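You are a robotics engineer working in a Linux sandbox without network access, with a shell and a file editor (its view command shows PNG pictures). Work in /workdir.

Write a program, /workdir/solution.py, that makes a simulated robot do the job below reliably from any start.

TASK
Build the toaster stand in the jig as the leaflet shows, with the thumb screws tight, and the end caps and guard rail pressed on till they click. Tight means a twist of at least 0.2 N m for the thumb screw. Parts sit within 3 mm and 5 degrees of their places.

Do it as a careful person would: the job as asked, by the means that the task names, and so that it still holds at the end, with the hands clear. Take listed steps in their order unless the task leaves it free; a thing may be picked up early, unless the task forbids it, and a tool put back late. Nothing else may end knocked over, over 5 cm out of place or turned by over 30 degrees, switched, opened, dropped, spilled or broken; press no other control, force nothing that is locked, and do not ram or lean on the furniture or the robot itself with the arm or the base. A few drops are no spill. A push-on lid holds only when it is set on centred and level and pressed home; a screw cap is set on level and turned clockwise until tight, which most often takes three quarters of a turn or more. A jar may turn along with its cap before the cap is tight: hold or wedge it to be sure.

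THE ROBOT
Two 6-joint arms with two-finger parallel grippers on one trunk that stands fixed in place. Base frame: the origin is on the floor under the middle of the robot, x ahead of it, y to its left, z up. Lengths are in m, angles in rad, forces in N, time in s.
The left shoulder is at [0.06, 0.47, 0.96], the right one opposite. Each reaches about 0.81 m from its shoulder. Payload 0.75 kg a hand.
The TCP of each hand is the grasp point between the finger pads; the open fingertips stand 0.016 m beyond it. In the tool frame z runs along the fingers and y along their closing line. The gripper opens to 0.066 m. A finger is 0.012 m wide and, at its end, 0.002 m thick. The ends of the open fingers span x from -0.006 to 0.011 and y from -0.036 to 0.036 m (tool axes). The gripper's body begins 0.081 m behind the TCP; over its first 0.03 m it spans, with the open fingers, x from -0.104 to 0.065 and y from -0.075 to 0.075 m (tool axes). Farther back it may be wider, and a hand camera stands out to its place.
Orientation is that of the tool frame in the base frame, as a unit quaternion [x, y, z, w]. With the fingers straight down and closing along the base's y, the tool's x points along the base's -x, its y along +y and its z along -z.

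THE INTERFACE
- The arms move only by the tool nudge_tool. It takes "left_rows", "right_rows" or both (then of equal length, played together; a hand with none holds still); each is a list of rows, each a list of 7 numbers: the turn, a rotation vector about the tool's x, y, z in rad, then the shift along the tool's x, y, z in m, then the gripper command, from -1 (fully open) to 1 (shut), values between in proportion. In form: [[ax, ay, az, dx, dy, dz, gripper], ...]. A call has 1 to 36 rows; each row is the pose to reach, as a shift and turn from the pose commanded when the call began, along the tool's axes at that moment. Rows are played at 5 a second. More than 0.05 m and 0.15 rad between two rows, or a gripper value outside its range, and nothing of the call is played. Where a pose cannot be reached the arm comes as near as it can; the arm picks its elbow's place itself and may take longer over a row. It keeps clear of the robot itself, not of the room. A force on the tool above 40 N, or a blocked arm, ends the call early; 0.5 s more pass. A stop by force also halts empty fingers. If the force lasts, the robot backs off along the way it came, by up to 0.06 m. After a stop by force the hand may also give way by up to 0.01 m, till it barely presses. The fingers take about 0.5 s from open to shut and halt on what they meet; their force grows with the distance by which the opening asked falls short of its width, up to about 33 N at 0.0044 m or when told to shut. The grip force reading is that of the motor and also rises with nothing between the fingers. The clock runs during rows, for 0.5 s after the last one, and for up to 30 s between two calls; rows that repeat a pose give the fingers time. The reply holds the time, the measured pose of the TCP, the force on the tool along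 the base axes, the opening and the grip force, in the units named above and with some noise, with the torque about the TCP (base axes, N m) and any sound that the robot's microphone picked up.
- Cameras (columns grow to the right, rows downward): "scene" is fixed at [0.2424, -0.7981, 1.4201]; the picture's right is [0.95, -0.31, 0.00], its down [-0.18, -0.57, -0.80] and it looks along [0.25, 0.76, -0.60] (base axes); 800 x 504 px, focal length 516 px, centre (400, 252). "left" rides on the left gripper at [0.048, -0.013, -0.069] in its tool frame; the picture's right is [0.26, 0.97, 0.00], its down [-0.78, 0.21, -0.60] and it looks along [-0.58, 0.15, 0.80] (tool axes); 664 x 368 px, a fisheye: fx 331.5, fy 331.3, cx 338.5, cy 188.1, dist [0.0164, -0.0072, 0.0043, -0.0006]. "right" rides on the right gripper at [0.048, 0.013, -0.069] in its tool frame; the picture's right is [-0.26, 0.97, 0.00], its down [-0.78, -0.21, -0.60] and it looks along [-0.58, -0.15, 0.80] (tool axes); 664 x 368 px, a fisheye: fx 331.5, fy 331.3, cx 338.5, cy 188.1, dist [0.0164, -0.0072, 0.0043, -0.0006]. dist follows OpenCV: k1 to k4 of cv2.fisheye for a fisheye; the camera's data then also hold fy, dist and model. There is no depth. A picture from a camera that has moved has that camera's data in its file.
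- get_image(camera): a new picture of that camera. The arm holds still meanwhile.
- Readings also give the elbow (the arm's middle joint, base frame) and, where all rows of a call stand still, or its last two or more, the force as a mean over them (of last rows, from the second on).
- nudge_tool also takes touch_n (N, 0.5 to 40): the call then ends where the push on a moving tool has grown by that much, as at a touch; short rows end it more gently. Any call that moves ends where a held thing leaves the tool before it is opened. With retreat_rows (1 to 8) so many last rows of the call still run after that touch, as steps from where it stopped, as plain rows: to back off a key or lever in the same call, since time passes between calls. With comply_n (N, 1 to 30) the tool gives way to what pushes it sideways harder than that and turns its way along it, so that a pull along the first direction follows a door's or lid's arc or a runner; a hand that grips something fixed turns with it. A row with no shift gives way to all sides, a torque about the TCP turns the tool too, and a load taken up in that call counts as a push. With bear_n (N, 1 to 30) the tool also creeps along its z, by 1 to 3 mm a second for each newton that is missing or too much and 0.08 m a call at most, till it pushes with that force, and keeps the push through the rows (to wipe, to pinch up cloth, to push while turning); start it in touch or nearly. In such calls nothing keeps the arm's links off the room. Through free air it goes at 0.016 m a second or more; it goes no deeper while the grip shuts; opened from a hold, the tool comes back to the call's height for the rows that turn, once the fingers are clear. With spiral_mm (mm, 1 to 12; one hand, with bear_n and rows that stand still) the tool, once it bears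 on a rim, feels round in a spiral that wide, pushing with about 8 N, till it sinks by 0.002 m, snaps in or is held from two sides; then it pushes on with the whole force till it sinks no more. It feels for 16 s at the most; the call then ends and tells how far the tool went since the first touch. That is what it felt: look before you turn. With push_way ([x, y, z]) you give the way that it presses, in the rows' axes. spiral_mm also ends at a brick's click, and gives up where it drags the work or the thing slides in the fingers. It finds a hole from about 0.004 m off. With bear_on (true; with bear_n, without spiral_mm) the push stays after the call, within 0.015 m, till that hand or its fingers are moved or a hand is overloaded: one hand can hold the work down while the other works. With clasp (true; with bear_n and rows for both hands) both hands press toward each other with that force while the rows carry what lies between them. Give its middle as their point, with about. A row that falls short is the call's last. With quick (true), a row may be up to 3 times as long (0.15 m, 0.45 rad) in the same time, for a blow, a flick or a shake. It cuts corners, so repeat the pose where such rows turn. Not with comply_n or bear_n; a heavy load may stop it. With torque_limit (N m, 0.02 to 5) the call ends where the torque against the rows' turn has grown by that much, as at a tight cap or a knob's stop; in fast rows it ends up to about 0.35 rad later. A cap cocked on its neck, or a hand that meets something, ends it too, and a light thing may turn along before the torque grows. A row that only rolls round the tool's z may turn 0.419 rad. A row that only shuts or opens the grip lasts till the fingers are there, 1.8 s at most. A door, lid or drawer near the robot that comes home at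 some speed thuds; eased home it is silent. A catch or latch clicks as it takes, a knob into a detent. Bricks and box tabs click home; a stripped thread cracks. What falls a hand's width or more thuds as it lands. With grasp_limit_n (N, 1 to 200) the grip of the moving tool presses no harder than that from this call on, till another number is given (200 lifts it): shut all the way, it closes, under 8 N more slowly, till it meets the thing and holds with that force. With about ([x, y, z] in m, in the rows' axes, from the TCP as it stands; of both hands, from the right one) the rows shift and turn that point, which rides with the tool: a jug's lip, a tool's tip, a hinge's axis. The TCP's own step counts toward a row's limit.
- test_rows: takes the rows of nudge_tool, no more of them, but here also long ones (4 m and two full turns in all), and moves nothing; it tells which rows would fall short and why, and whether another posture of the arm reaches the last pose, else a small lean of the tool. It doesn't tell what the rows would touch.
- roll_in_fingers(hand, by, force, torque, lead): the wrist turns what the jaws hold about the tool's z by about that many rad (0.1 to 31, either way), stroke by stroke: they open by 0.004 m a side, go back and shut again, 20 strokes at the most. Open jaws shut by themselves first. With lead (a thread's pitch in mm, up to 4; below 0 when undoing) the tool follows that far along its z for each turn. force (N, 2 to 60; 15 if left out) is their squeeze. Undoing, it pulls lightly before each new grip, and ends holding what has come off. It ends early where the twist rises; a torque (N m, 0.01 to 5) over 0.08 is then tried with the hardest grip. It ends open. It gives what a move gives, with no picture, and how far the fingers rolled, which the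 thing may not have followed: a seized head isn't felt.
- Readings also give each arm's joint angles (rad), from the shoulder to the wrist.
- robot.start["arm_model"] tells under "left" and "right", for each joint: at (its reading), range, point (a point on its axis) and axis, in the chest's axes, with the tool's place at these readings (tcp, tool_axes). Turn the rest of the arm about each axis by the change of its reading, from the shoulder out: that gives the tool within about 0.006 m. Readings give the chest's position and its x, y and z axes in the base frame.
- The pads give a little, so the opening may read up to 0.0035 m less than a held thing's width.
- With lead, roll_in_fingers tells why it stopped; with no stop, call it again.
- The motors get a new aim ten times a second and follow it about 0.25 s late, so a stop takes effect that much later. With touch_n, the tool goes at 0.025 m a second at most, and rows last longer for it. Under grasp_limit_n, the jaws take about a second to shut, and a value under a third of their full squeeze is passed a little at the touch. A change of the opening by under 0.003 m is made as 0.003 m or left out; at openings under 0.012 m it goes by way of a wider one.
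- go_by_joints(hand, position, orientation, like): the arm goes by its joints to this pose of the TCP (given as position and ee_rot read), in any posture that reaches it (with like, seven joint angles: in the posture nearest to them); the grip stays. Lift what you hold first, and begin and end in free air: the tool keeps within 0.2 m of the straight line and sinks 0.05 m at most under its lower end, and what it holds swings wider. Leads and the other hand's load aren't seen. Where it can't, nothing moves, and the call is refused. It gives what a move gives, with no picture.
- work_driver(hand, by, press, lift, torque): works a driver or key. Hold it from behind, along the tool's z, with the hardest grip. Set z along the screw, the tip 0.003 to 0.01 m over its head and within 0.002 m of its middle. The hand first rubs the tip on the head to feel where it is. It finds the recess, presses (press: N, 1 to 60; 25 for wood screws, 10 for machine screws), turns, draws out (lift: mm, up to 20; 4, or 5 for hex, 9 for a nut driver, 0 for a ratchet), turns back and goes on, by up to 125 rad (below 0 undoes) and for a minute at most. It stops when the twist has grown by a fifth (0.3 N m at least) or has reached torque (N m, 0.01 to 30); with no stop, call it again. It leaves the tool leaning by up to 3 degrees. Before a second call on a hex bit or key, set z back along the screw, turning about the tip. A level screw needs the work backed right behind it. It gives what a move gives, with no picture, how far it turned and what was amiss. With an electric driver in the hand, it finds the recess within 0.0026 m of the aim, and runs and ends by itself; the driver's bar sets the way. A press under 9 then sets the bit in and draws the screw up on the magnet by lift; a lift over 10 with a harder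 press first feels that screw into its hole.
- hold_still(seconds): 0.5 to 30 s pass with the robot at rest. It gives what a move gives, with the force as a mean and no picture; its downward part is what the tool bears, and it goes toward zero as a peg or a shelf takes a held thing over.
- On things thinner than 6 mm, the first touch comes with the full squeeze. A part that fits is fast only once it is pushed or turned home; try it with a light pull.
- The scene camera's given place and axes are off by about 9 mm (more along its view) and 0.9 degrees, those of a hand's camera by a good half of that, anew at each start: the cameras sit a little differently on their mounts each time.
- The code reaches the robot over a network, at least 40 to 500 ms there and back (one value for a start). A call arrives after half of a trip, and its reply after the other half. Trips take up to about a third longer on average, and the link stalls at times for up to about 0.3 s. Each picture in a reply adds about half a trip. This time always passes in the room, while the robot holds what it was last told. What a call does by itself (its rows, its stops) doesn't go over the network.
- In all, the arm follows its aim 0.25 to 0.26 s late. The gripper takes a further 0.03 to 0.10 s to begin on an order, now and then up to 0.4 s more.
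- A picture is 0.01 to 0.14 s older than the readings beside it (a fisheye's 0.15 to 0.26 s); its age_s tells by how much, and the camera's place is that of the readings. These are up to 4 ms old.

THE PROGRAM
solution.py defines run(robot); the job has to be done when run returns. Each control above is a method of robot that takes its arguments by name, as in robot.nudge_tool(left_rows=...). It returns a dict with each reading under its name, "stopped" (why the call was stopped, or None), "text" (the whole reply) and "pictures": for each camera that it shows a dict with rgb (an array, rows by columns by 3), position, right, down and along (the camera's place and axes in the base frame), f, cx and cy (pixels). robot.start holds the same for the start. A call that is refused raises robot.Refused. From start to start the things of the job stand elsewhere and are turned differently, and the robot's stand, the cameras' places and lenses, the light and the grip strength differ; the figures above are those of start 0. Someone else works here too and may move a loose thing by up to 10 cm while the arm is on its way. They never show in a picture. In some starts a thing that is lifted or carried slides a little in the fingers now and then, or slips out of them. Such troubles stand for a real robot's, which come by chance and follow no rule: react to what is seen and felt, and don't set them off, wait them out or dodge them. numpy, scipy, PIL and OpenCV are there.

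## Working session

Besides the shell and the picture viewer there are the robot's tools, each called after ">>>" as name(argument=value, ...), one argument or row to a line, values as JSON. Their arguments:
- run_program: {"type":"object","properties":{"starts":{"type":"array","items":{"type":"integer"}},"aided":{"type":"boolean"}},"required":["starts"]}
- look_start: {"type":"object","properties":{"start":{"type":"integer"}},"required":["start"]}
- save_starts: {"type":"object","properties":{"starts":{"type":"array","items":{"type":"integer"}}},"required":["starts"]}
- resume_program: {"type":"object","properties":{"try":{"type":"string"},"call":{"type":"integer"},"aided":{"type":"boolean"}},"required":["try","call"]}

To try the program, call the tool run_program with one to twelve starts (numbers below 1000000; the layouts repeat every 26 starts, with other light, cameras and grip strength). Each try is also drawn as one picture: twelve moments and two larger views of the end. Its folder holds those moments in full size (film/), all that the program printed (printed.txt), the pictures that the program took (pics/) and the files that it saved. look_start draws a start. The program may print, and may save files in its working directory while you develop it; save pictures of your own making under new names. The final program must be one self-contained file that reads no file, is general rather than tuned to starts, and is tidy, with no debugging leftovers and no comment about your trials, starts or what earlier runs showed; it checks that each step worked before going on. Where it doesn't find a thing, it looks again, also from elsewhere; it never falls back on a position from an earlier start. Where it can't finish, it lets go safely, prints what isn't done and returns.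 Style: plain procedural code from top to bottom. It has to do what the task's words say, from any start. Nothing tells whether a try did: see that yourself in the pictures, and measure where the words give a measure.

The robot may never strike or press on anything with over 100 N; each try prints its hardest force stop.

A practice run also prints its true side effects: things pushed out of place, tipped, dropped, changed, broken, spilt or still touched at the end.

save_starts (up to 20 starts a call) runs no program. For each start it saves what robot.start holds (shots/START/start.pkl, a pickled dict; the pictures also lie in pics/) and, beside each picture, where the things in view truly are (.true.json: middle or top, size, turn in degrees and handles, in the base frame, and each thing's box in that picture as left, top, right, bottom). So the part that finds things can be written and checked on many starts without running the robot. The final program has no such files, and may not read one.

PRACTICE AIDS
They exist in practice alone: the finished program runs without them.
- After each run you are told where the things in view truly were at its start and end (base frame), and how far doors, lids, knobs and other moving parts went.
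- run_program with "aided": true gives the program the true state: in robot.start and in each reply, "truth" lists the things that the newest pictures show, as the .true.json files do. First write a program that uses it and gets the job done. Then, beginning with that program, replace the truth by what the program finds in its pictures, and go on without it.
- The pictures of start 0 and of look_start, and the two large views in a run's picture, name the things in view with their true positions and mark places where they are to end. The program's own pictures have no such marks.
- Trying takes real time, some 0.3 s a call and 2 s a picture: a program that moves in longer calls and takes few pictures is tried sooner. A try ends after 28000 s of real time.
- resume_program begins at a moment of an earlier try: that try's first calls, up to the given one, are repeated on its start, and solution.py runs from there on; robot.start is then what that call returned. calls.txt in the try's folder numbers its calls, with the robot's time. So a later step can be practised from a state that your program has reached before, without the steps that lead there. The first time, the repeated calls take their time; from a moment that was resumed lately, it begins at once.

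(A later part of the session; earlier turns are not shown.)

```bash
cd /workdir; cat src/c_vision.py src/d_arms.py
```

```text
# ---------------------------------------------------------------- pictures

MAPS, NUMBERS = {}, itertools.count()


def project(view, local):
    """Pixels of points given in the camera's frame."""
    if view.dist is None:
        flat = local[..., :2] / np.maximum(local[..., 2:], 1e-3)
    else:
        r = np.sqrt(local[..., :1] ** 2 + local[..., 1:2] ** 2) + 1e-9
        angle = np.arctan2(r, local[..., 2:])
        a2 = np.minimum(angle, 1.4) ** 2
        k = view.dist.tolist()
        flat = local[..., :2] * (angle / r * (1 + a2 * (k[0] + a2 * (k[1] + a2 * (k[2] + a2 * k[3])))))
    return flat * view.focal.astype(flat.dtype) + view.centre.astype(flat.dtype)


def pixels_of(view, points):
    return project(view, (np.asarray(points) - view.pose[:3, 3]) @ view.pose[:3, :3])


def rays_of(view, pixels):
    flat = (np.atleast_2d(pixels).astype(float) - view.centre) / view.focal
    if view.dist is None:
        local = unit(np.column_stack([flat, np.ones(len(flat))]))
    else:
        r = np.maximum(np.linalg.norm(flat, axis=1), 1e-9)
        angle, k = r.copy(), view.dist
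        for _ in range(4):
            a2 = angle ** 2
            angle = r / (1 + a2 * (k[0] + a2 * (k[1] + a2 * (k[2] + a2 * k[3]))))
        local = np.column_stack([flat * (np.sin(angle) / r)[:, None], np.cos(angle)])
    return local @ view.pose[:3, :3].T


def in_picture(view, pixels, border=3):
    h, w = view.rgb.shape[:2]
    inside = (pixels > border).all(-1) & (pixels[..., 0] < w - 1 - border) & (pixels[..., 1] < h - 1 - border)
    if view.dist is not None:
        inside &= np.linalg.norm((pixels - view.centre) / view.focal, axis=-1) < 1.06
    return inside


def read_at(image, pixels):
    shape_in = pixels.shape[:-1]
    flat = pixels.reshape(-1, 2).astype(np.float32)
    count = len(flat)
    flat = np.vstack([flat, np.zeros((-count % 512 + 512, 2), np.float32)]).reshape(-1, 512, 2)
    out = cv2.remap(image, flat, None, cv2.INTER_LINEAR, borderMode=cv2.BORDER_REPLICATE)
    return out.reshape(-1, *image.shape[2:])[:count].reshape(*shape_in, *image.shape[2:])


def make_view(camera, picture):
    fisheye = picture.get("model") == "fisheye"
    view = Record(camera=camera, rgb=np.asarray(picture["rgb"]), number=next(NUMBERS),
                  focal=np.array([picture["f"], picture.get("fy", picture["f"])], float),
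                  centre=np.array([picture["cx"], picture["cy"]], float),
                  dist=np.array(picture["dist"], float) if fisheye else None,
                  pose=pose(picture["position"], axes_from(picture["along"], picture["down"])))
    if not fisheye:
        view.centre -= 0.5
    return view


def kept(make):
    """Keep the latest maps that a function has made of pictures."""
    def fetch(view, *details):
        key = (make, view.number, *details)
        MAPS[key] = MAPS.pop(key) if key in MAPS else make(view, *details)
        while sum(maps.nbytes for maps in MAPS.values()) > 60e6:
            del MAPS[next(iter(MAPS))]
        return MAPS[key]
    return fetch


def packed(maps, blur=0):
    """Maps in hundredths; blurred ones need only every second pixel."""
    return np.array([np.round((m[::2, ::2] if blur > 1 else m) * 100).astype(np.int8) for m in maps])


def blurred(image, blur):
    return cv2.GaussianBlur(image.astype(np.float32), (0, 0), blur)


@kept
def image_of(view):
    return blurred(view.rgb, 0.7)


def contrast(slope, level):
    """Edge strength from 0 to 1; the same step counts for more in the dark."""
    power = (slope ** 2).mean(-1)
    return power / (power + (0.9 + 0.022 * level) ** 2)


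def ramp(value, low, high):
    return np.clip((value - low) / (high - low), 0, 1)


@kept
def thin_edges(view):
    """For eight directions, the strength of the edges that run that way, in hundredths."""
    image = image_of(view)
    gx, gy = (cv2.Sobel(image, cv2.CV_32F, a, 1 - a, scale=1 / 8) for a in (1, 0))
    xx, yy, xy = (cv2.transform(product, np.full((1, 3), 1 / 3)) for product in (gx * gx, gy * gy, gx * gy))
    angle, size = 0.5 * np.arctan2(2 * xy, xx - yy), np.sqrt(xx + yy)
    grid = np.stack(np.meshgrid(np.arange(size.shape[1]), np.arange(size.shape[0])), -1).astype(np.float32)
    way = np.stack([np.cos(angle), np.sin(angle)], -1)
    ridge = size > 0.5
    for sign in SIDES:
        ridge &= size >= cv2.remap(size, grid + sign * way, None, cv2.INTER_LINEAR)
    strength = contrast(size[ridge, None] * 0.7, image[ridge].mean(-1))
    maps = np.zeros((8, *size.shape), np.int8)
    maps[:, ridge] = packed(strength * np.cos(angle[ridge] - np.arange(8)[:, None] * np.pi / 8) ** 16)
    return maps


@kept
def edge_maps(view, blur):
    """For eight directions, how near each pixel is to an edge that runs that way; about 0 on average."""
    near = [np.minimum(blurred(thin, blur) * 0.025 * blur, 1) for thin in thin_edges(view)]
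    return packed((m - 0.7 * cv2.blur(m, (int(8 * blur + 9),) * 2) for m in near), blur)


@kept
def tone_maps(view, blur):
    """For each tone, how well each pixel has it; steel has no colour and is known by its edges."""
    if blur:
        return packed((blurred(m, blur) / 100 for m in tone_maps(view, 0)), blur)
    image = blurred(view.rgb, 1)
    level, logs = cv2.transform(image, np.full((1, 3), 1 / 3)), np.log(image + 8)
    red, yellow = logs[..., 0] - logs[..., 1], logs[..., 1] - logs[..., 2]
    few = np.stack([red, yellow, level], -1)[::5, ::5].reshape(-1, 3)
    few = few[few[:, 2] >= np.percentile(few[:, 2], 60)]
    colour = np.hypot(few[:, 0], few[:, 1])
    pale = np.median(few[colour <= max(0.2, np.percentile(colour, 20))], 0)
    red, yellow, level = red - pale[0], yellow - pale[1], level / max(pale[2], 1)
    lit, colour = ramp(level, 0.12, 0.2), np.hypot(red, yellow)
    edges = np.minimum(blurred(thin_edges(view).sum(0), 2) / 32, 1)
    maps = {"dark": ramp(level, 0.62, 0.42) * ramp(colour, 0.32, 0.2),
            "orange": ramp(red, 0.27, 0.37) * ramp(yellow, 0.15, 0.3) * lit,
            "teal": ramp(red, -0.15, -0.3) * lit,
            "brass": ramp(yellow - 1.6 * np.maximum(red, 0.05), 0.08, 0.18) * lit,
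            "white": ramp(colour, 0.2, 0.1) * ramp(level, 0.45, 0.65) * np.minimum(blurred(edges, 5) * 4, 1),
            "steel": edges,
            "wood": ramp(red, 0.04, 0.1) * ramp(red, 0.34, 0.27) * ramp(yellow, 0.1, 0.18) * lit}
    return packed(maps.get(tone, 0 * level) for tone in TONES)


def look_up(make, view, blur, layer, pixels):
    maps, pixels = make(view, blur), pixels / 2 if blur > 1 else pixels
    u = np.clip(pixels[..., 0] + 0.5, 0, maps.shape[2] - 1).astype(np.int32)
    v = np.clip(pixels[..., 1] + 0.5, 0, maps.shape[1] - 1).astype(np.int32)
    return maps.ravel()[(layer * maps.shape[1] + v) * maps.shape[2] + u] * np.float32(0.01)


def outline(view, form, T, blockers=None, fingers=None, spacing=3.0, hulls=True):
    """The visible edge points of a placed shape, with their pixels and how these move with it."""
    eye = view.pose[:3, 3]
    to = form.points - carry(inverse(T), eye)
    distance = np.linalg.norm(to, axis=1)
    left, right = (to * form.left).sum(1) / distance, (to * form.right).sum(1) / distance
    rim = left * right < 0
    keep = rim | ((left < -0.05) & (right < -0.05) & ~form.smooth)
    across = np.linalg.norm(np.cross(to, form.tangents), axis=1) / distance
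    keep &= form.rank < form.pitch * across / distance * view.focal[0] / spacing
    index = np.nonzero(keep)[0]
    points = carry(T, form.points[index])
    local = (points - eye) @ view.pose[:3, :3]
    pixels = project(view, local)
    keep = in_picture(view, pixels) & (local[:, 2] > 0.01)
    for pieces, margin in ((blockers, -0.15 * MM), (fingers, 0.8 * MM)):
        if pieces is not None and keep.any():
            keep[keep] = ~hidden(eye, points[keep], pieces, margin)
    index, points, local, pixels = index[keep], points[keep], local[keep], pixels[keep]
    slope = np.stack([project(view, local + 1e-5 * axis) - pixels for axis in view.pose[:3, :3]], -1) / 1e-5
    along = unit(np.einsum("nij,nj->ni", slope, form.tangents[index] @ T[:3, :3].T))
    normal = np.column_stack([-along[:, 1], along[:, 0]])
    outward = np.einsum("nij,nj->ni", slope, (form.left + form.right)[index] @ T[:3, :3].T)
    normal *= np.where((normal * outward).sum(1) < 0, -1, 1)[:, None]
    lever = (points - T[:3, 3])[:, None, :]
    motion = np.concatenate([np.cross(lever, slope), slope], -1)
    return Record(index=index, points=points, pixels=pixels, normal=normal, motion=motion, slope=slope,
                  rate=np.einsum("ni,nij->nj", normal, motion), rim=rim[index], tone=form.tone[index])


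def find_edges(view, line, reach):
    """For each point of an outline the few strongest edges across it: their offsets and strengths."""
    offsets = np.arange(-reach - 1, reach + 1.25, 0.5)
    along = np.column_stack([-line.normal[:, 1], line.normal[:, 0]])[:, None]
    at = line.pixels[:, None] + offsets[None, :, None] * line.normal[:, None]
    colours = sum(read_at(image_of(view), at + side * along) for side in (-1, 0, 1)) / 3
    slope = colours[:, 2:] - colours[:, :-2]
    size = np.sqrt((slope ** 2).mean(-1))
    strength = contrast(slope, colours[:, 1:-1].mean(-1))
    dark = (line.tone == TONES.index("dark")) & line.rim
    strength *= np.where(dark[:, None] & (slope.sum(-1) < 0), 0.25, 1)
    coloured = TONE_WEIGHTS[line.tone] > 1
    inside = look_up(tone_maps, view, 0, line.tone[:, None], at[:, 1:-1] - 2.5 * line.normal[:, None]) if coloured.any() else 0
    strength *= np.where(coloured[:, None], 0.15 + 0.85 * inside, 1)
    before, middle, after = size[:, :-2], size[:, 1:-1], size[:, 2:]
    strength = np.where((middle >= before) & (middle > after), strength[:, 1:-1], 0)
    place = offsets[2:-2] + 0.25 * (before - after) / np.minimum(before - 2 * middle + after, -1e-6)
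    best = np.argsort(-strength, 1)[:, :4]
    line.found = np.clip(np.take_along_axis(place, best, 1), -reach - 1, reach + 1)
    line.strength = np.take_along_axis(strength, best, 1)


def pull_of(line, shift, blur):
    """Where the edges near each point draw it, and how firmly."""
    near = line.strength * np.exp(-0.5 * ((line.found - shift[:, None]) / blur) ** 2)
    total = near.sum(1)
    return (near * line.found).sum(1) / np.maximum(total, 1e-9), total / (total + 0.25)


def map_score(view, line, pixels, blur):
    layer = np.round(np.arctan2(line.normal[:, 1], line.normal[:, 0]) / (np.pi / 8)).astype(int) % 8
    score = look_up(edge_maps, view, blur, layer, pixels) @ np.where(line.rim, 1.0, 0.6)
    weight = TONE_WEIGHTS[line.tone] * line.rim
    pixels, across, tone = pixels[:, weight > 0], (blur + 1) * line.normal[weight > 0], line.tone[weight > 0]
    inside, outside = (look_up(tone_maps, view, blur, tone, pixels + side * across) for side in SIDES)
    return score + (inside - 0.6 * outside) @ weight[weight > 0]


def search(sights, spread, count=1500):
    """The step, drawn from a spread, that lays the outlines best on their pictures' edges.

    A sight is a view, an outline and the matrix that maps the step to that outline's own step.
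    """
    sights = [(view, line, line.motion @ M) for view, line, M in sights if len(line.index)]
    if not sights:
        return np.zeros(len(spread))
    values, vectors = np.linalg.eigh(spread)
    root = vectors * np.sqrt(np.maximum(values, 0))
    moves = [(motion @ root).astype(np.float32) for _, _, motion in sights]
    every = np.concatenate(moves).reshape(-1, len(spread))
    sizes, ways = np.linalg.eigh(every.T @ every / len(every) * 2)
    sizes = np.sqrt(np.maximum(sizes, 1e-9))
    total = sum(len(line.index) for _, line, _ in sights)
    tries = np.vstack([np.zeros(len(spread)), RANDOM.normal(size=(count, len(spread))) * 1.2])
    blurs = [b for b in (8, 4, 2) if b < sizes.max() * 0.7] + [2, 1, 1]
    for blur in blurs:
        score = -0.5 * (tries ** 2).sum(1) * (0.01 * total + 0.3)
        for (view, line, _), move in zip(sights, moves):
            pixels = line.pixels.astype(np.float32) + np.tensordot(tries.astype(np.float32), move, (1, 2))
            score += map_score(view, line, pixels, blur)
        best = tries[np.argsort(-score)[:count // 40]]
        jitter = RANDOM.normal(size=(count // 2, len(spread))) * np.minimum(0.6, 0.6 * blur / sizes) @ ways.T
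        tries = np.vstack([best, best[(RANDOM.random(count // 2) ** 2 * len(best)).astype(int)] + jitter])
    return root @ best[0]


# ---------------------------------------------------------------- the arms

LOW = np.array([-3.0, -1.7, 0.42, -2.6, 0.15, -3.0])
HIGH = np.array([3.0, 1.24, 3.05, 2.6, 2.16, 3.0])
UPPER_ARM = np.array([0.0596, 0, 0.3])
FOREARM, HAND_LENGTH = 0.3, 0.2


def spin(angle, axis):
    """Turns by one or many angles about y (axis 1) or z (axis 2)."""
    R = np.zeros(np.shape(angle) + (3, 3))
    i, j = (axis + 1) % 3, (axis + 2) % 3
    R[..., axis, axis] = 1
    R[..., i, i] = R[..., j, j] = np.cos(angle)
    R[..., j, i] = np.sin(angle)
    R[..., i, j] = -np.sin(angle)
    return R


def chain(arm, q, shoulder):
    """The links of an arm for one or many sets of joint angles."""
    q = np.asarray(q)
    upper = spin(arm.sign * q[..., 0], 2) @ spin(q[..., 1], 1)
    fore = upper @ spin(q[..., 2], 1)
    bent = fore @ spin(arm.sign * q[..., 3], 2) @ spin(q[..., 4], 1)
    elbow = shoulder + upper @ UPPER_ARM
    wrist = elbow + FOREARM * fore[..., 2]
    tool = np.zeros(q.shape[:-1] + (4, 4))
    tool[..., :3, :3] = bent @ spin(arm.sign * q[..., 5], 2)
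    tool[..., :3, 3] = wrist + HAND_LENGTH * bent[..., 2]
    tool[..., 3, 3] = 1
    axes = [arm.sign * Z + 0 * elbow, upper[..., 1], upper[..., 1], arm.sign * fore[..., 2], bent[..., 1],
            arm.sign * bent[..., 2]]
    points = [shoulder + 0 * elbow] * 2 + [elbow] + [wrist] * 3
    return Record(upper=upper, fore=fore, shoulder=shoulder, elbow=elbow, wrist=wrist, tool=tool,
                  axes=np.stack(axes, -2), points=np.stack(points, -2))


def joint_rates(links):
    """How the tool turns and shifts with each joint."""
    return np.vstack([links.axes.T, np.cross(links.axes, links.tool[:3, 3] - links.points).T])


def joints_for(arm, T, shoulder):
    """Joint angles for one or many poses of the tool; a pose out of reach gets a negative elbow angle."""
    w = T[..., :3, 3] - HAND_LENGTH * T[..., :3, 2] - shoulder
    upper = norm(UPPER_ARM)
    cosine = ((w ** 2).sum(-1) - upper ** 2 - FOREARM ** 2) / (2 * upper * FOREARM)
    bend = np.arccos(np.clip(cosine, -1, 1))
    crook = np.arctan2(UPPER_ARM[0], UPPER_ARM[2])
    waist = np.arctan2(w[..., 1], w[..., 0])
    lean = np.arctan2(np.hypot(w[..., 0], w[..., 1]), w[..., 2]) - crook
    lean -= np.arctan2(FOREARM * np.sin(bend), upper + FOREARM * np.cos(bend))
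    M = np.swapaxes(spin(waist, 2) @ spin(lean + bend + crook, 1), -1, -2) @ T[..., :3, :3]
    return np.stack([arm.sign * waist, lean, np.where(cosine > 1, 1 - cosine, bend + crook),
                     arm.sign * np.arctan2(M[..., 1, 2], M[..., 0, 2]), np.arccos(np.clip(M[..., 2, 2], -1, 1)),
                     arm.sign * np.arctan2(M[..., 2, 1], -M[..., 2, 0])], -1)


def weight_torques(links, load):
    """The torques that the links' weights and a load at the fingers put on the joints."""
    along = links.tool[..., :3, 2]
    masses = [(1, 0.79, links.shoulder + 0.68 * (links.elbow - links.shoulder)),
              (2, 0.73, links.elbow + 0.63 * (links.wrist - links.elbow)),
              (4, 0.76, links.wrist + 0.09 * along), (4, load, links.tool[..., :3, 3])]
    total = 0
    for last, mass, centre in masses:
        lever = np.cross(centre[..., None, :] - links.points, -Z)
        total = total + 9.81 * mass * (lever * links.axes).sum(-1) * (np.arange(6) <= last)
    return total


# The errors of an arm: offsets of its joints, their give under weight, the shift of its shoulder,
# and a small turn and shift of the tool that fades and comes anew as the arm moves.
OFFSETS, GIVE, SHIFT, DRIFT = slice(0, 6), slice(6, 12), slice(12, 15), slice(15, 21)
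DRIFT_SIZE = np.array([0.15 * DEG] * 3 + [0.7 * MM] * 3)
ERROR_SIZE = np.concatenate([np.array([1.2, 1, 1.2, 2.5, 2.5, 3]) * DEG, np.array([0, 0.1, 0.2, 0.3, 0.3, 0]) * DEG,
                             [7 * MM] * 3, DRIFT_SIZE])


def load_of(arm):
    return arm.held.mass * arm.borne if arm.held else 0.0


def joint_errors(arm, q):
    return arm.errors[OFFSETS] + arm.errors[GIVE] * weight_torques(chain(arm, q, arm.shoulder), load_of(arm))


def true_shoulder(arm):
    return arm.shoulder + arm.errors[SHIFT]


def true_links(arm, q=None):
    """The links where they truly are at these readings of the joints, by default the present ones."""
    q = arm.q if q is None else q
    links = chain(arm, q + joint_errors(arm, q), true_shoulder(arm))
    links.tool[..., :3, :3] = turn(arm.errors[DRIFT][:3]) @ links.tool[..., :3, :3]
    links.tool[..., :3, 3] += arm.errors[DRIFT][3:]
    return links


def readings_for(arm, T):
    """The readings of the joints at which the tool truly has these poses."""
    T = np.array(T)
    T[..., :3, :3] = turn(-arm.errors[DRIFT][:3]) @ T[..., :3, :3]
    T[..., :3, 3] -= arm.errors[DRIFT][3:]
    q = joints_for(arm, T, true_shoulder(arm))
    return q - joint_errors(arm, q)


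def leeway(q):
    """How far joint angles are from the nearest limit; negative beyond it."""
    return np.minimum(q - LOW, HIGH - q).min(-1)


def read_joints(arm, reading):
    """The joint angles, made sharper by the finer readings of the tool's pose."""
    q = np.delete(reading[arm.name + "_joint angles"], 2).astype(float)
    links = chain(arm, q, arm.shoulder)
    tool = pose(reading[arm.name + "_position"], Rotation.from_quat(reading[arm.name + "_ee_rot"]).as_matrix())
    weight = np.array([1.0] * 3 + [7.0] * 3)
    rates = joint_rates(links) * weight[:, None]
    return q + np.linalg.solve(rates.T @ rates + np.eye(6), rates.T @ (weight * step_between(links.tool, tool)))
```

```bash
cd /workdir; cat src/e_world.py src/h_look.py
```

```text
# ---------------------------------------------------------------- what is known of the room
# One Kalman filter holds the errors of the arms, the mounts of the cameras and the poses of the things.

world = Record(robot=None, reading=None, arms={}, cameras={}, bodies=[], things=[], walls=[], seats=[],
               spread=np.zeros((0, 0)), clicks=0, last_seen={})
MASSES = {"frame": 0.3, "brace": 0.1, "shelf": 0.5, "rail": 0.05}


def size_of(turn_deg, shift_mm):
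    """Spread of a pose from its turns about and shifts along the base's axes."""
    return np.diag(np.concatenate([np.broadcast_to(turn_deg, 3) * DEG, np.broadcast_to(shift_mm, 3) * MM]) ** 2)


def enrol(body, spread):
    n = len(world.spread)
    body.slot = slice(n, n + len(spread))
    world.spread = np.pad(world.spread, (0, len(spread)))
    world.spread[body.slot, body.slot] = spread
    world.bodies.append(body)
    return body


def add_thing(kind, T, spread):
    thing = Record(kind=kind, form=FORMS[kind], pose=T, parent=None, mass=MASSES.get(kind, 0.02), done=False,
                   name=f"{kind} {len(world.bodies)}")
    world.things.append(thing)
    return enrol(thing, spread)


def things_of(kind):
    return [thing for thing in world.things if thing.kind == kind]


def place(body):
    """A body's pose in the base frame."""
    if body.kind == "hand":
        return body.pose
    return body.pose if body.parent is None else place(body.parent) @ body.pose


def rates_of(body):
    """How a body's pose in the base frame changes with the filter's state."""
    J = np.zeros((6, len(world.spread)))
    if body.kind == "hand":
        links = true_links(body)
        joints = joint_rates(links)
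        J[:, body.slot] = np.hstack([joints, joints * weight_torques(links, load_of(body)), np.eye(6)[:, 3:], np.eye(6)])
    elif body.parent is None:
        J[:, body.slot] = np.eye(6)
    else:
        parent = place(body.parent)
        J = step_at(parent[:3, 3], place(body)[:3, 3]) @ rates_of(body.parent)
        J[:, body.slot] = both(parent[:3, :3])
    return J


def rates_between(body, other):
    """How a body's pose changes with the state as seen from another body, in the base's axes."""
    return rates_of(body) - step_at(place(other)[:3, 3], place(body)[:3, 3]) @ rates_of(other)


def attach(thing, parent):
    """From now on the thing moves with this body, or with none."""
    T = place(thing)
    frame = np.eye(4) if parent is None else place(parent)
    change = np.eye(len(world.spread))
    change[thing.slot] = both(frame[:3, :3].T) @ (rates_of(thing) if parent is None else rates_between(thing, parent))
    world.spread = change @ world.spread @ change.T
    thing.pose, thing.parent = inverse(frame) @ T, parent


def loosen(thing, spread, about=None):
    """The thing may have moved by this much, about its origin or another point."""
    M = np.eye(6) if about is None else step_at(about, place(thing)[:3, 3])
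    if thing.parent is not None:
        M = both(place(thing.parent)[:3, :3].T) @ M
    world.spread[thing.slot, thing.slot] += M @ spread @ M.T


def set_place(thing, T, spread, parent=None):
    """Forget what was known of the thing's pose and start from this one."""
    thing.pose, thing.parent = T if parent is None else inverse(place(parent)) @ T, parent
    world.spread[thing.slot, :] = world.spread[:, thing.slot] = 0
    loosen(thing, spread)


def correct(change):
    for body in world.bodies:
        if body.kind == "hand":
            body.errors = body.errors + change[body.slot]
            body.pose = true_links(body).tool
        else:
            body.pose = moved(body.pose, change[body.slot])


def learn(rates, miss, noise):
    """Take in that rates times the state's error is found to be the miss."""
    shared = world.spread @ rates.T
    gain = shared @ np.linalg.inv(rates @ shared + noise)
    world.spread = world.spread - gain @ shared.T
    correct(gain @ miss)


def set_joints(arm, q):
    fade = np.exp(-norm((q - arm.q) * (1, 1, 0.7, 0.4, 0.4, 0.2)) / 0.6)
    drift = slice(arm.slot.start + DRIFT.start, arm.slot.stop)
    world.spread[drift, :] *= fade
    world.spread[:, drift] *= fade
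    world.spread[drift, drift] += np.diag((1 - fade ** 2) * DRIFT_SIZE ** 2)
    arm.errors[DRIFT] *= fade
    arm.q = q
    arm.pose = true_links(arm).tool


def take_reading(reading):
    world.reading = reading
    for arm in world.arms.values():
        set_joints(arm, read_joints(arm, reading))
        arm.opening = reading[arm.name + "_opening"]


def set_up(robot):
    start = robot.start
    world.robot, world.bodies, world.things, world.spread = robot, [], [], np.zeros((0, 0))
    for name, sign in zip(HANDS, SIDES):
        shoulder = np.round(np.add(start["chest position"], start["arm_model"][name]["point"][1]), 3)
        arm = Record(kind="hand", name=name, sign=sign, shoulder=shoulder, errors=np.zeros(len(ERROR_SIZE)), held=None,
                     grip=-1.0)
        arm.q = arm.aim = read_joints(arm, start)
        world.arms[name] = enrol(arm, np.diag(ERROR_SIZE ** 2))
    take_reading(start)
    for name in (*HANDS, "scene"):
        T, arm = make_view(name, start["pictures"][name]).pose, world.arms.get(name)
        camera = Record(kind="camera", parent=arm, pose=T if arm is None else inverse(arm.pose) @ T)
        world.cameras[name] = enrol(camera, size_of(0.45, 4.5) if arm else size_of(0.8, 10))


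def other_arm(arm):
    return world.arms[HANDS[arm.name == "left"]]


def finger_place(arm, side):
    return arm.pose @ pose((0, side * 0.4875 * arm.opening, 0))


def hulls_of(arm):
    links = true_links(arm)
    return [(FINGER_HULLS[side], finger_place(arm, side)) for side in SIDES] + [
        (FORMS["hand"], arm.pose), (FORMS["link"], pose(links.elbow, links.fore)),
        (FORMS["link"], pose(links.shoulder, axes_from(links.elbow - links.shoulder, links.upper[:, 1])))]


def arm_hulls():
    return gather([placed for arm in world.arms.values() for placed in hulls_of(arm)])


def thing_hulls(skip=None):
    return gather([(thing.form, place(thing)) for thing in world.things if thing is not skip])


# ---------------------------------------------------------------- fitting shapes to pictures

def lay_on(views, form, T, spread, blockers):
    """Lay a shape on the edges of pictures, from a pose with a known spread.

    Gives the step from that pose, what the edges tell of it, how well they fit (0 to 1) and the points' count.
    """
    def outlines(step, spacing):
        pieces = blockers and joined(gather([(form, moved(T, step))]), blockers)
        lines = [outline(view, form, moved(T, step), pieces, view.hulls, spacing) for view in views]
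        return [(view, line) for view, line in zip(views, lines) if len(line.index) > 5]

    step = np.zeros(6)
    seen = outlines(step, 4)
    if not seen:
        return step, np.zeros((6, 6)), 0.0, 0
    rates = np.vstack([line.rate for _, line in seen])
    doubt = np.sqrt(((rates @ spread) * rates).sum(1).mean())
    if doubt > 2.5:
        sparse = outlines(step, 4 * max(1, len(rates) / 150))
        step = search([(view, line, np.eye(6)) for view, line in sparse], spread, 3000 if doubt > 8 else 1200)
        seen = outlines(step, 4)
        if not seen:
            return step, np.zeros((6, 6)), 0.0, 0
        rates = np.vstack([line.rate for _, line in seen])
    for view, line in seen:
        find_edges(view, line, 6)
    edges = Record(found=np.vstack([line.found for _, line in seen]),
                   strength=np.vstack([line.strength for _, line in seen]))
    begun = step
    for blur in (2.5, 2.5, 2, 2, 1.5, 1.5, 1, 1, 0.8, 0.8):
        aim, weight = pull_of(edges, rates @ (step - begun), min(blur, 0.8 + doubt))
        told = rates.T @ (rates * weight[:, None]) / (1 + blur ** 2)
        pull = rates.T @ (weight * (aim + rates @ begun)) / (1 + blur ** 2)
        step = spread @ np.linalg.solve(np.eye(6) + told @ spread, pull)
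    rims = np.concatenate([line.rim for _, line in seen])
    return step, told, float(np.average(weight, weights=np.where(rims, 1, 0.4)) / 0.8), len(weight)


def refresh(view):
    """Place the view's camera and the arms as they were when it was taken, by what is known now."""
    for arm, (q, opening) in zip(world.arms.values(), view.arms):
        set_joints(arm, q)
        arm.opening = opening
    view.pose, view.hulls = place(world.cameras[view.camera]), arm_hulls()


def measure(view, body, form, T, blockers, least_fit=0.55):
    """Fit a shape that moves with a body to a picture, and take the result into the filter."""
    camera = world.cameras[view.camera]
    refresh(view)
    if blockers is None:
        view.hulls = None
    rates = step_at(place(body)[:3, 3], T[:3, 3]) @ rates_between(body, camera)
    middle = carry(T, form.corners.mean(0))
    slack = 0.15 + 0.7 * norm(middle - view.pose[:3, 3])
    M = step_at(middle, T[:3, 3])
    shared = world.spread @ rates.T
    spread = rates @ shared + M @ size_of(slack * MM / np.ptp(form.corners, axis=0).max() / DEG, slack) @ M.T
    step, told, fit, count = lay_on([view], form, T, spread, blockers)
    if fit >= least_fit and count >= 12:
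        world.spread = world.spread - shared @ told @ np.linalg.solve(np.eye(6) + spread @ told, shared.T)
        world.spread = (world.spread + world.spread.T) / 2
        correct(shared @ np.linalg.solve(spread, step))
    return fit, count


def measure_fingers(view):
    arm = world.arms[view.camera]
    for side in SIDES * 2:
        measure(view, arm, FINGER_LINES[side], finger_place(arm, side), None)
    refresh(view)


def measure_things(view, things):
    """Fit the things to a picture, the surest first."""
    view.fits = {}
    for thing in sorted(things, key=lambda t: np.trace(world.spread[t.slot, t.slot][3:, 3:]) - 1e-9 * len(t.form.rank)):
        view.fits[thing.name] = measure(view, thing, thing.form, place(thing), thing_hulls(thing))
    refresh(view)


def picture_of(camera, reply=None):
    view = make_view(camera, (reply or world.robot.get_image(camera=camera))["pictures"][camera])
    view.arms = [(arm.q, arm.opening) for arm in world.arms.values()]
    refresh(view)
    return view


def look(camera, things=None):
    view = picture_of(camera)
    measure_things(view, world.things if things is None else things)
    return view


# ---------------------------------------------------------------- looking

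def viewpoints(arm, target, near, far, lowest, count):
    """Poses of the hand from which its camera has the target above or between its fingers."""
    height = RANDOM.uniform(np.sin(lowest), 1, count)
    around = RANDOM.uniform(0, 2 * np.pi, count)
    ways = -np.column_stack([np.sqrt(1 - height ** 2) * np.cos(around), np.sqrt(1 - height ** 2) * np.sin(around), height])
    across = unit(np.cross(ways, RANDOM.normal(size=(count, 3))))
    axes = np.stack([across, np.cross(ways, across), ways], -1)
    off_centre = RANDOM.normal(size=(count, 3)) * (0.08, 0.12, 0) + (-0.2, 0, 0)
    cameras = np.tile(np.eye(4), (count, 1, 1))
    cameras[:, :3, :3] = axes @ Rotation.from_rotvec(off_centre).as_matrix()
    cameras[:, :3, 3] = target - ways * RANDOM.uniform(near, far, (count, 1))
    return cameras @ inverse(world.cameras[arm.name].pose), cameras[:, :3, 3], ways


def go_to_see(arm, points, near, far, seen_from=(), lowest=35 * DEG, wanted=0.035):
    """Take the hand to where its camera sees these points well, from another side than before."""
    points = np.atleast_2d(points)
    target = points.mean(0)
    tools, eyes, ways = viewpoints(arm, target, near, far, lowest, 4000)
    q = readings_for(arm, tools)
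    merit = -1.2 * joint_span(q, arm.q) - 0.5 * np.linalg.norm(eyes - target, axis=1) / far - 0.3 * ways[:, 2]
    for eye in seen_from:
        merit -= 1.2 * ramp(np.arccos(np.clip(ways @ unit(target - eye), -1, 1)), 50 * DEG, 0)
    usable = np.nonzero((leeway(q) > 0.12) & (q[:, 2] > 0.8))[0]
    usable = usable[np.argsort(-merit[usable])][:150]
    if len(usable):
        usable = usable[arm_gap(arm, q[usable]) >= wanted][:40]
    pieces = gather([(form, T) for form, T in obstacles([arm.held], walls=False)] + hulls_of(other_arm(arm)))
    for k in usable:
        merit[k] -= 3 * hidden(eyes[k], points, pieces, -1.5 * MM).mean()
    return any(travel(arm, q[k]) for k in sorted(usable, key=lambda k: -merit[k])[:4])


def blobs_of(view, tone, least_area):
    mask = (tone_maps(view, 0)[TONES.index(tone)] > 50).astype(np.uint8)
    _, _, stats, centres = cv2.connectedComponentsWithStats(cv2.morphologyEx(mask, cv2.MORPH_CLOSE, np.ones((5, 5))))
    return [(centre, area) for centre, area in zip(centres[1:], stats[1:, 4]) if area >= least_area]


def jig_from(views):
    """The jig's rough pose from its orange sockets, or None if fewer than three show."""
    spots = []
    for view in views:
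        for centre, area in blobs_of(view, "orange", 40):
            ray = rays_of(view, centre)[0]
            distance = (TABLE + 0.03 - view.pose[2, 3]) / min(ray[2], -1e-3)
            if 0.014 < np.sqrt(area) / view.focal[0] * distance < 0.06:
                spots.append(view.pose[:3, 3] + distance * ray)
    if len(spots) < 3:
        return None
    spots = np.array(spots) * (1, 1, 0)
    sockets = np.array([(x * POST_X, y * FRAME_Y, 0) for x in SIDES for y in SIDES]) * MM
    best, found = 0, None
    for yaw in np.arange(-90, 90, 3) * DEG:
        corners = sockets @ turn(yaw * Z).T
        for middle in (spots[:, None] - corners).reshape(-1, 3):
            near = np.exp(-(cdist(spots, middle + corners) / 0.04) ** 2)
            if np.sort(near.max(0))[1] > 0.3 and near.sum() + 2 * near.max(0).sum() > best:
                best = near.sum() + 2 * near.max(0).sum()
                middle = middle + np.average(spots[:, None] - corners - middle, (0, 1), near + 1e-9)
                found = pose(middle + TABLE * Z, turn(yaw * Z))
    return found


def park(arm):
    rest = readings_for(arm, pose((0.27, -0.5 * arm.sign, 1.1), np.diag([-1.0, 1, -1])))
    return joint_span(arm.q, rest) < 0.03 or travel(arm, rest, tries=((0.025, 400), (0.013, 1200), (0.006, 2400)))


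def views_of(arm, points, count, near, far, seen_from=(), **limits):
    """Pictures of some points from several sides; what is known already is fitted to each."""
    views = []
    for _ in range(count):
        if go_to_see(arm, points, near, far, [*seen_from, *(view.pose[:3, 3] for view in views)], **limits):
            views.append(look(arm.name))
    return views
```

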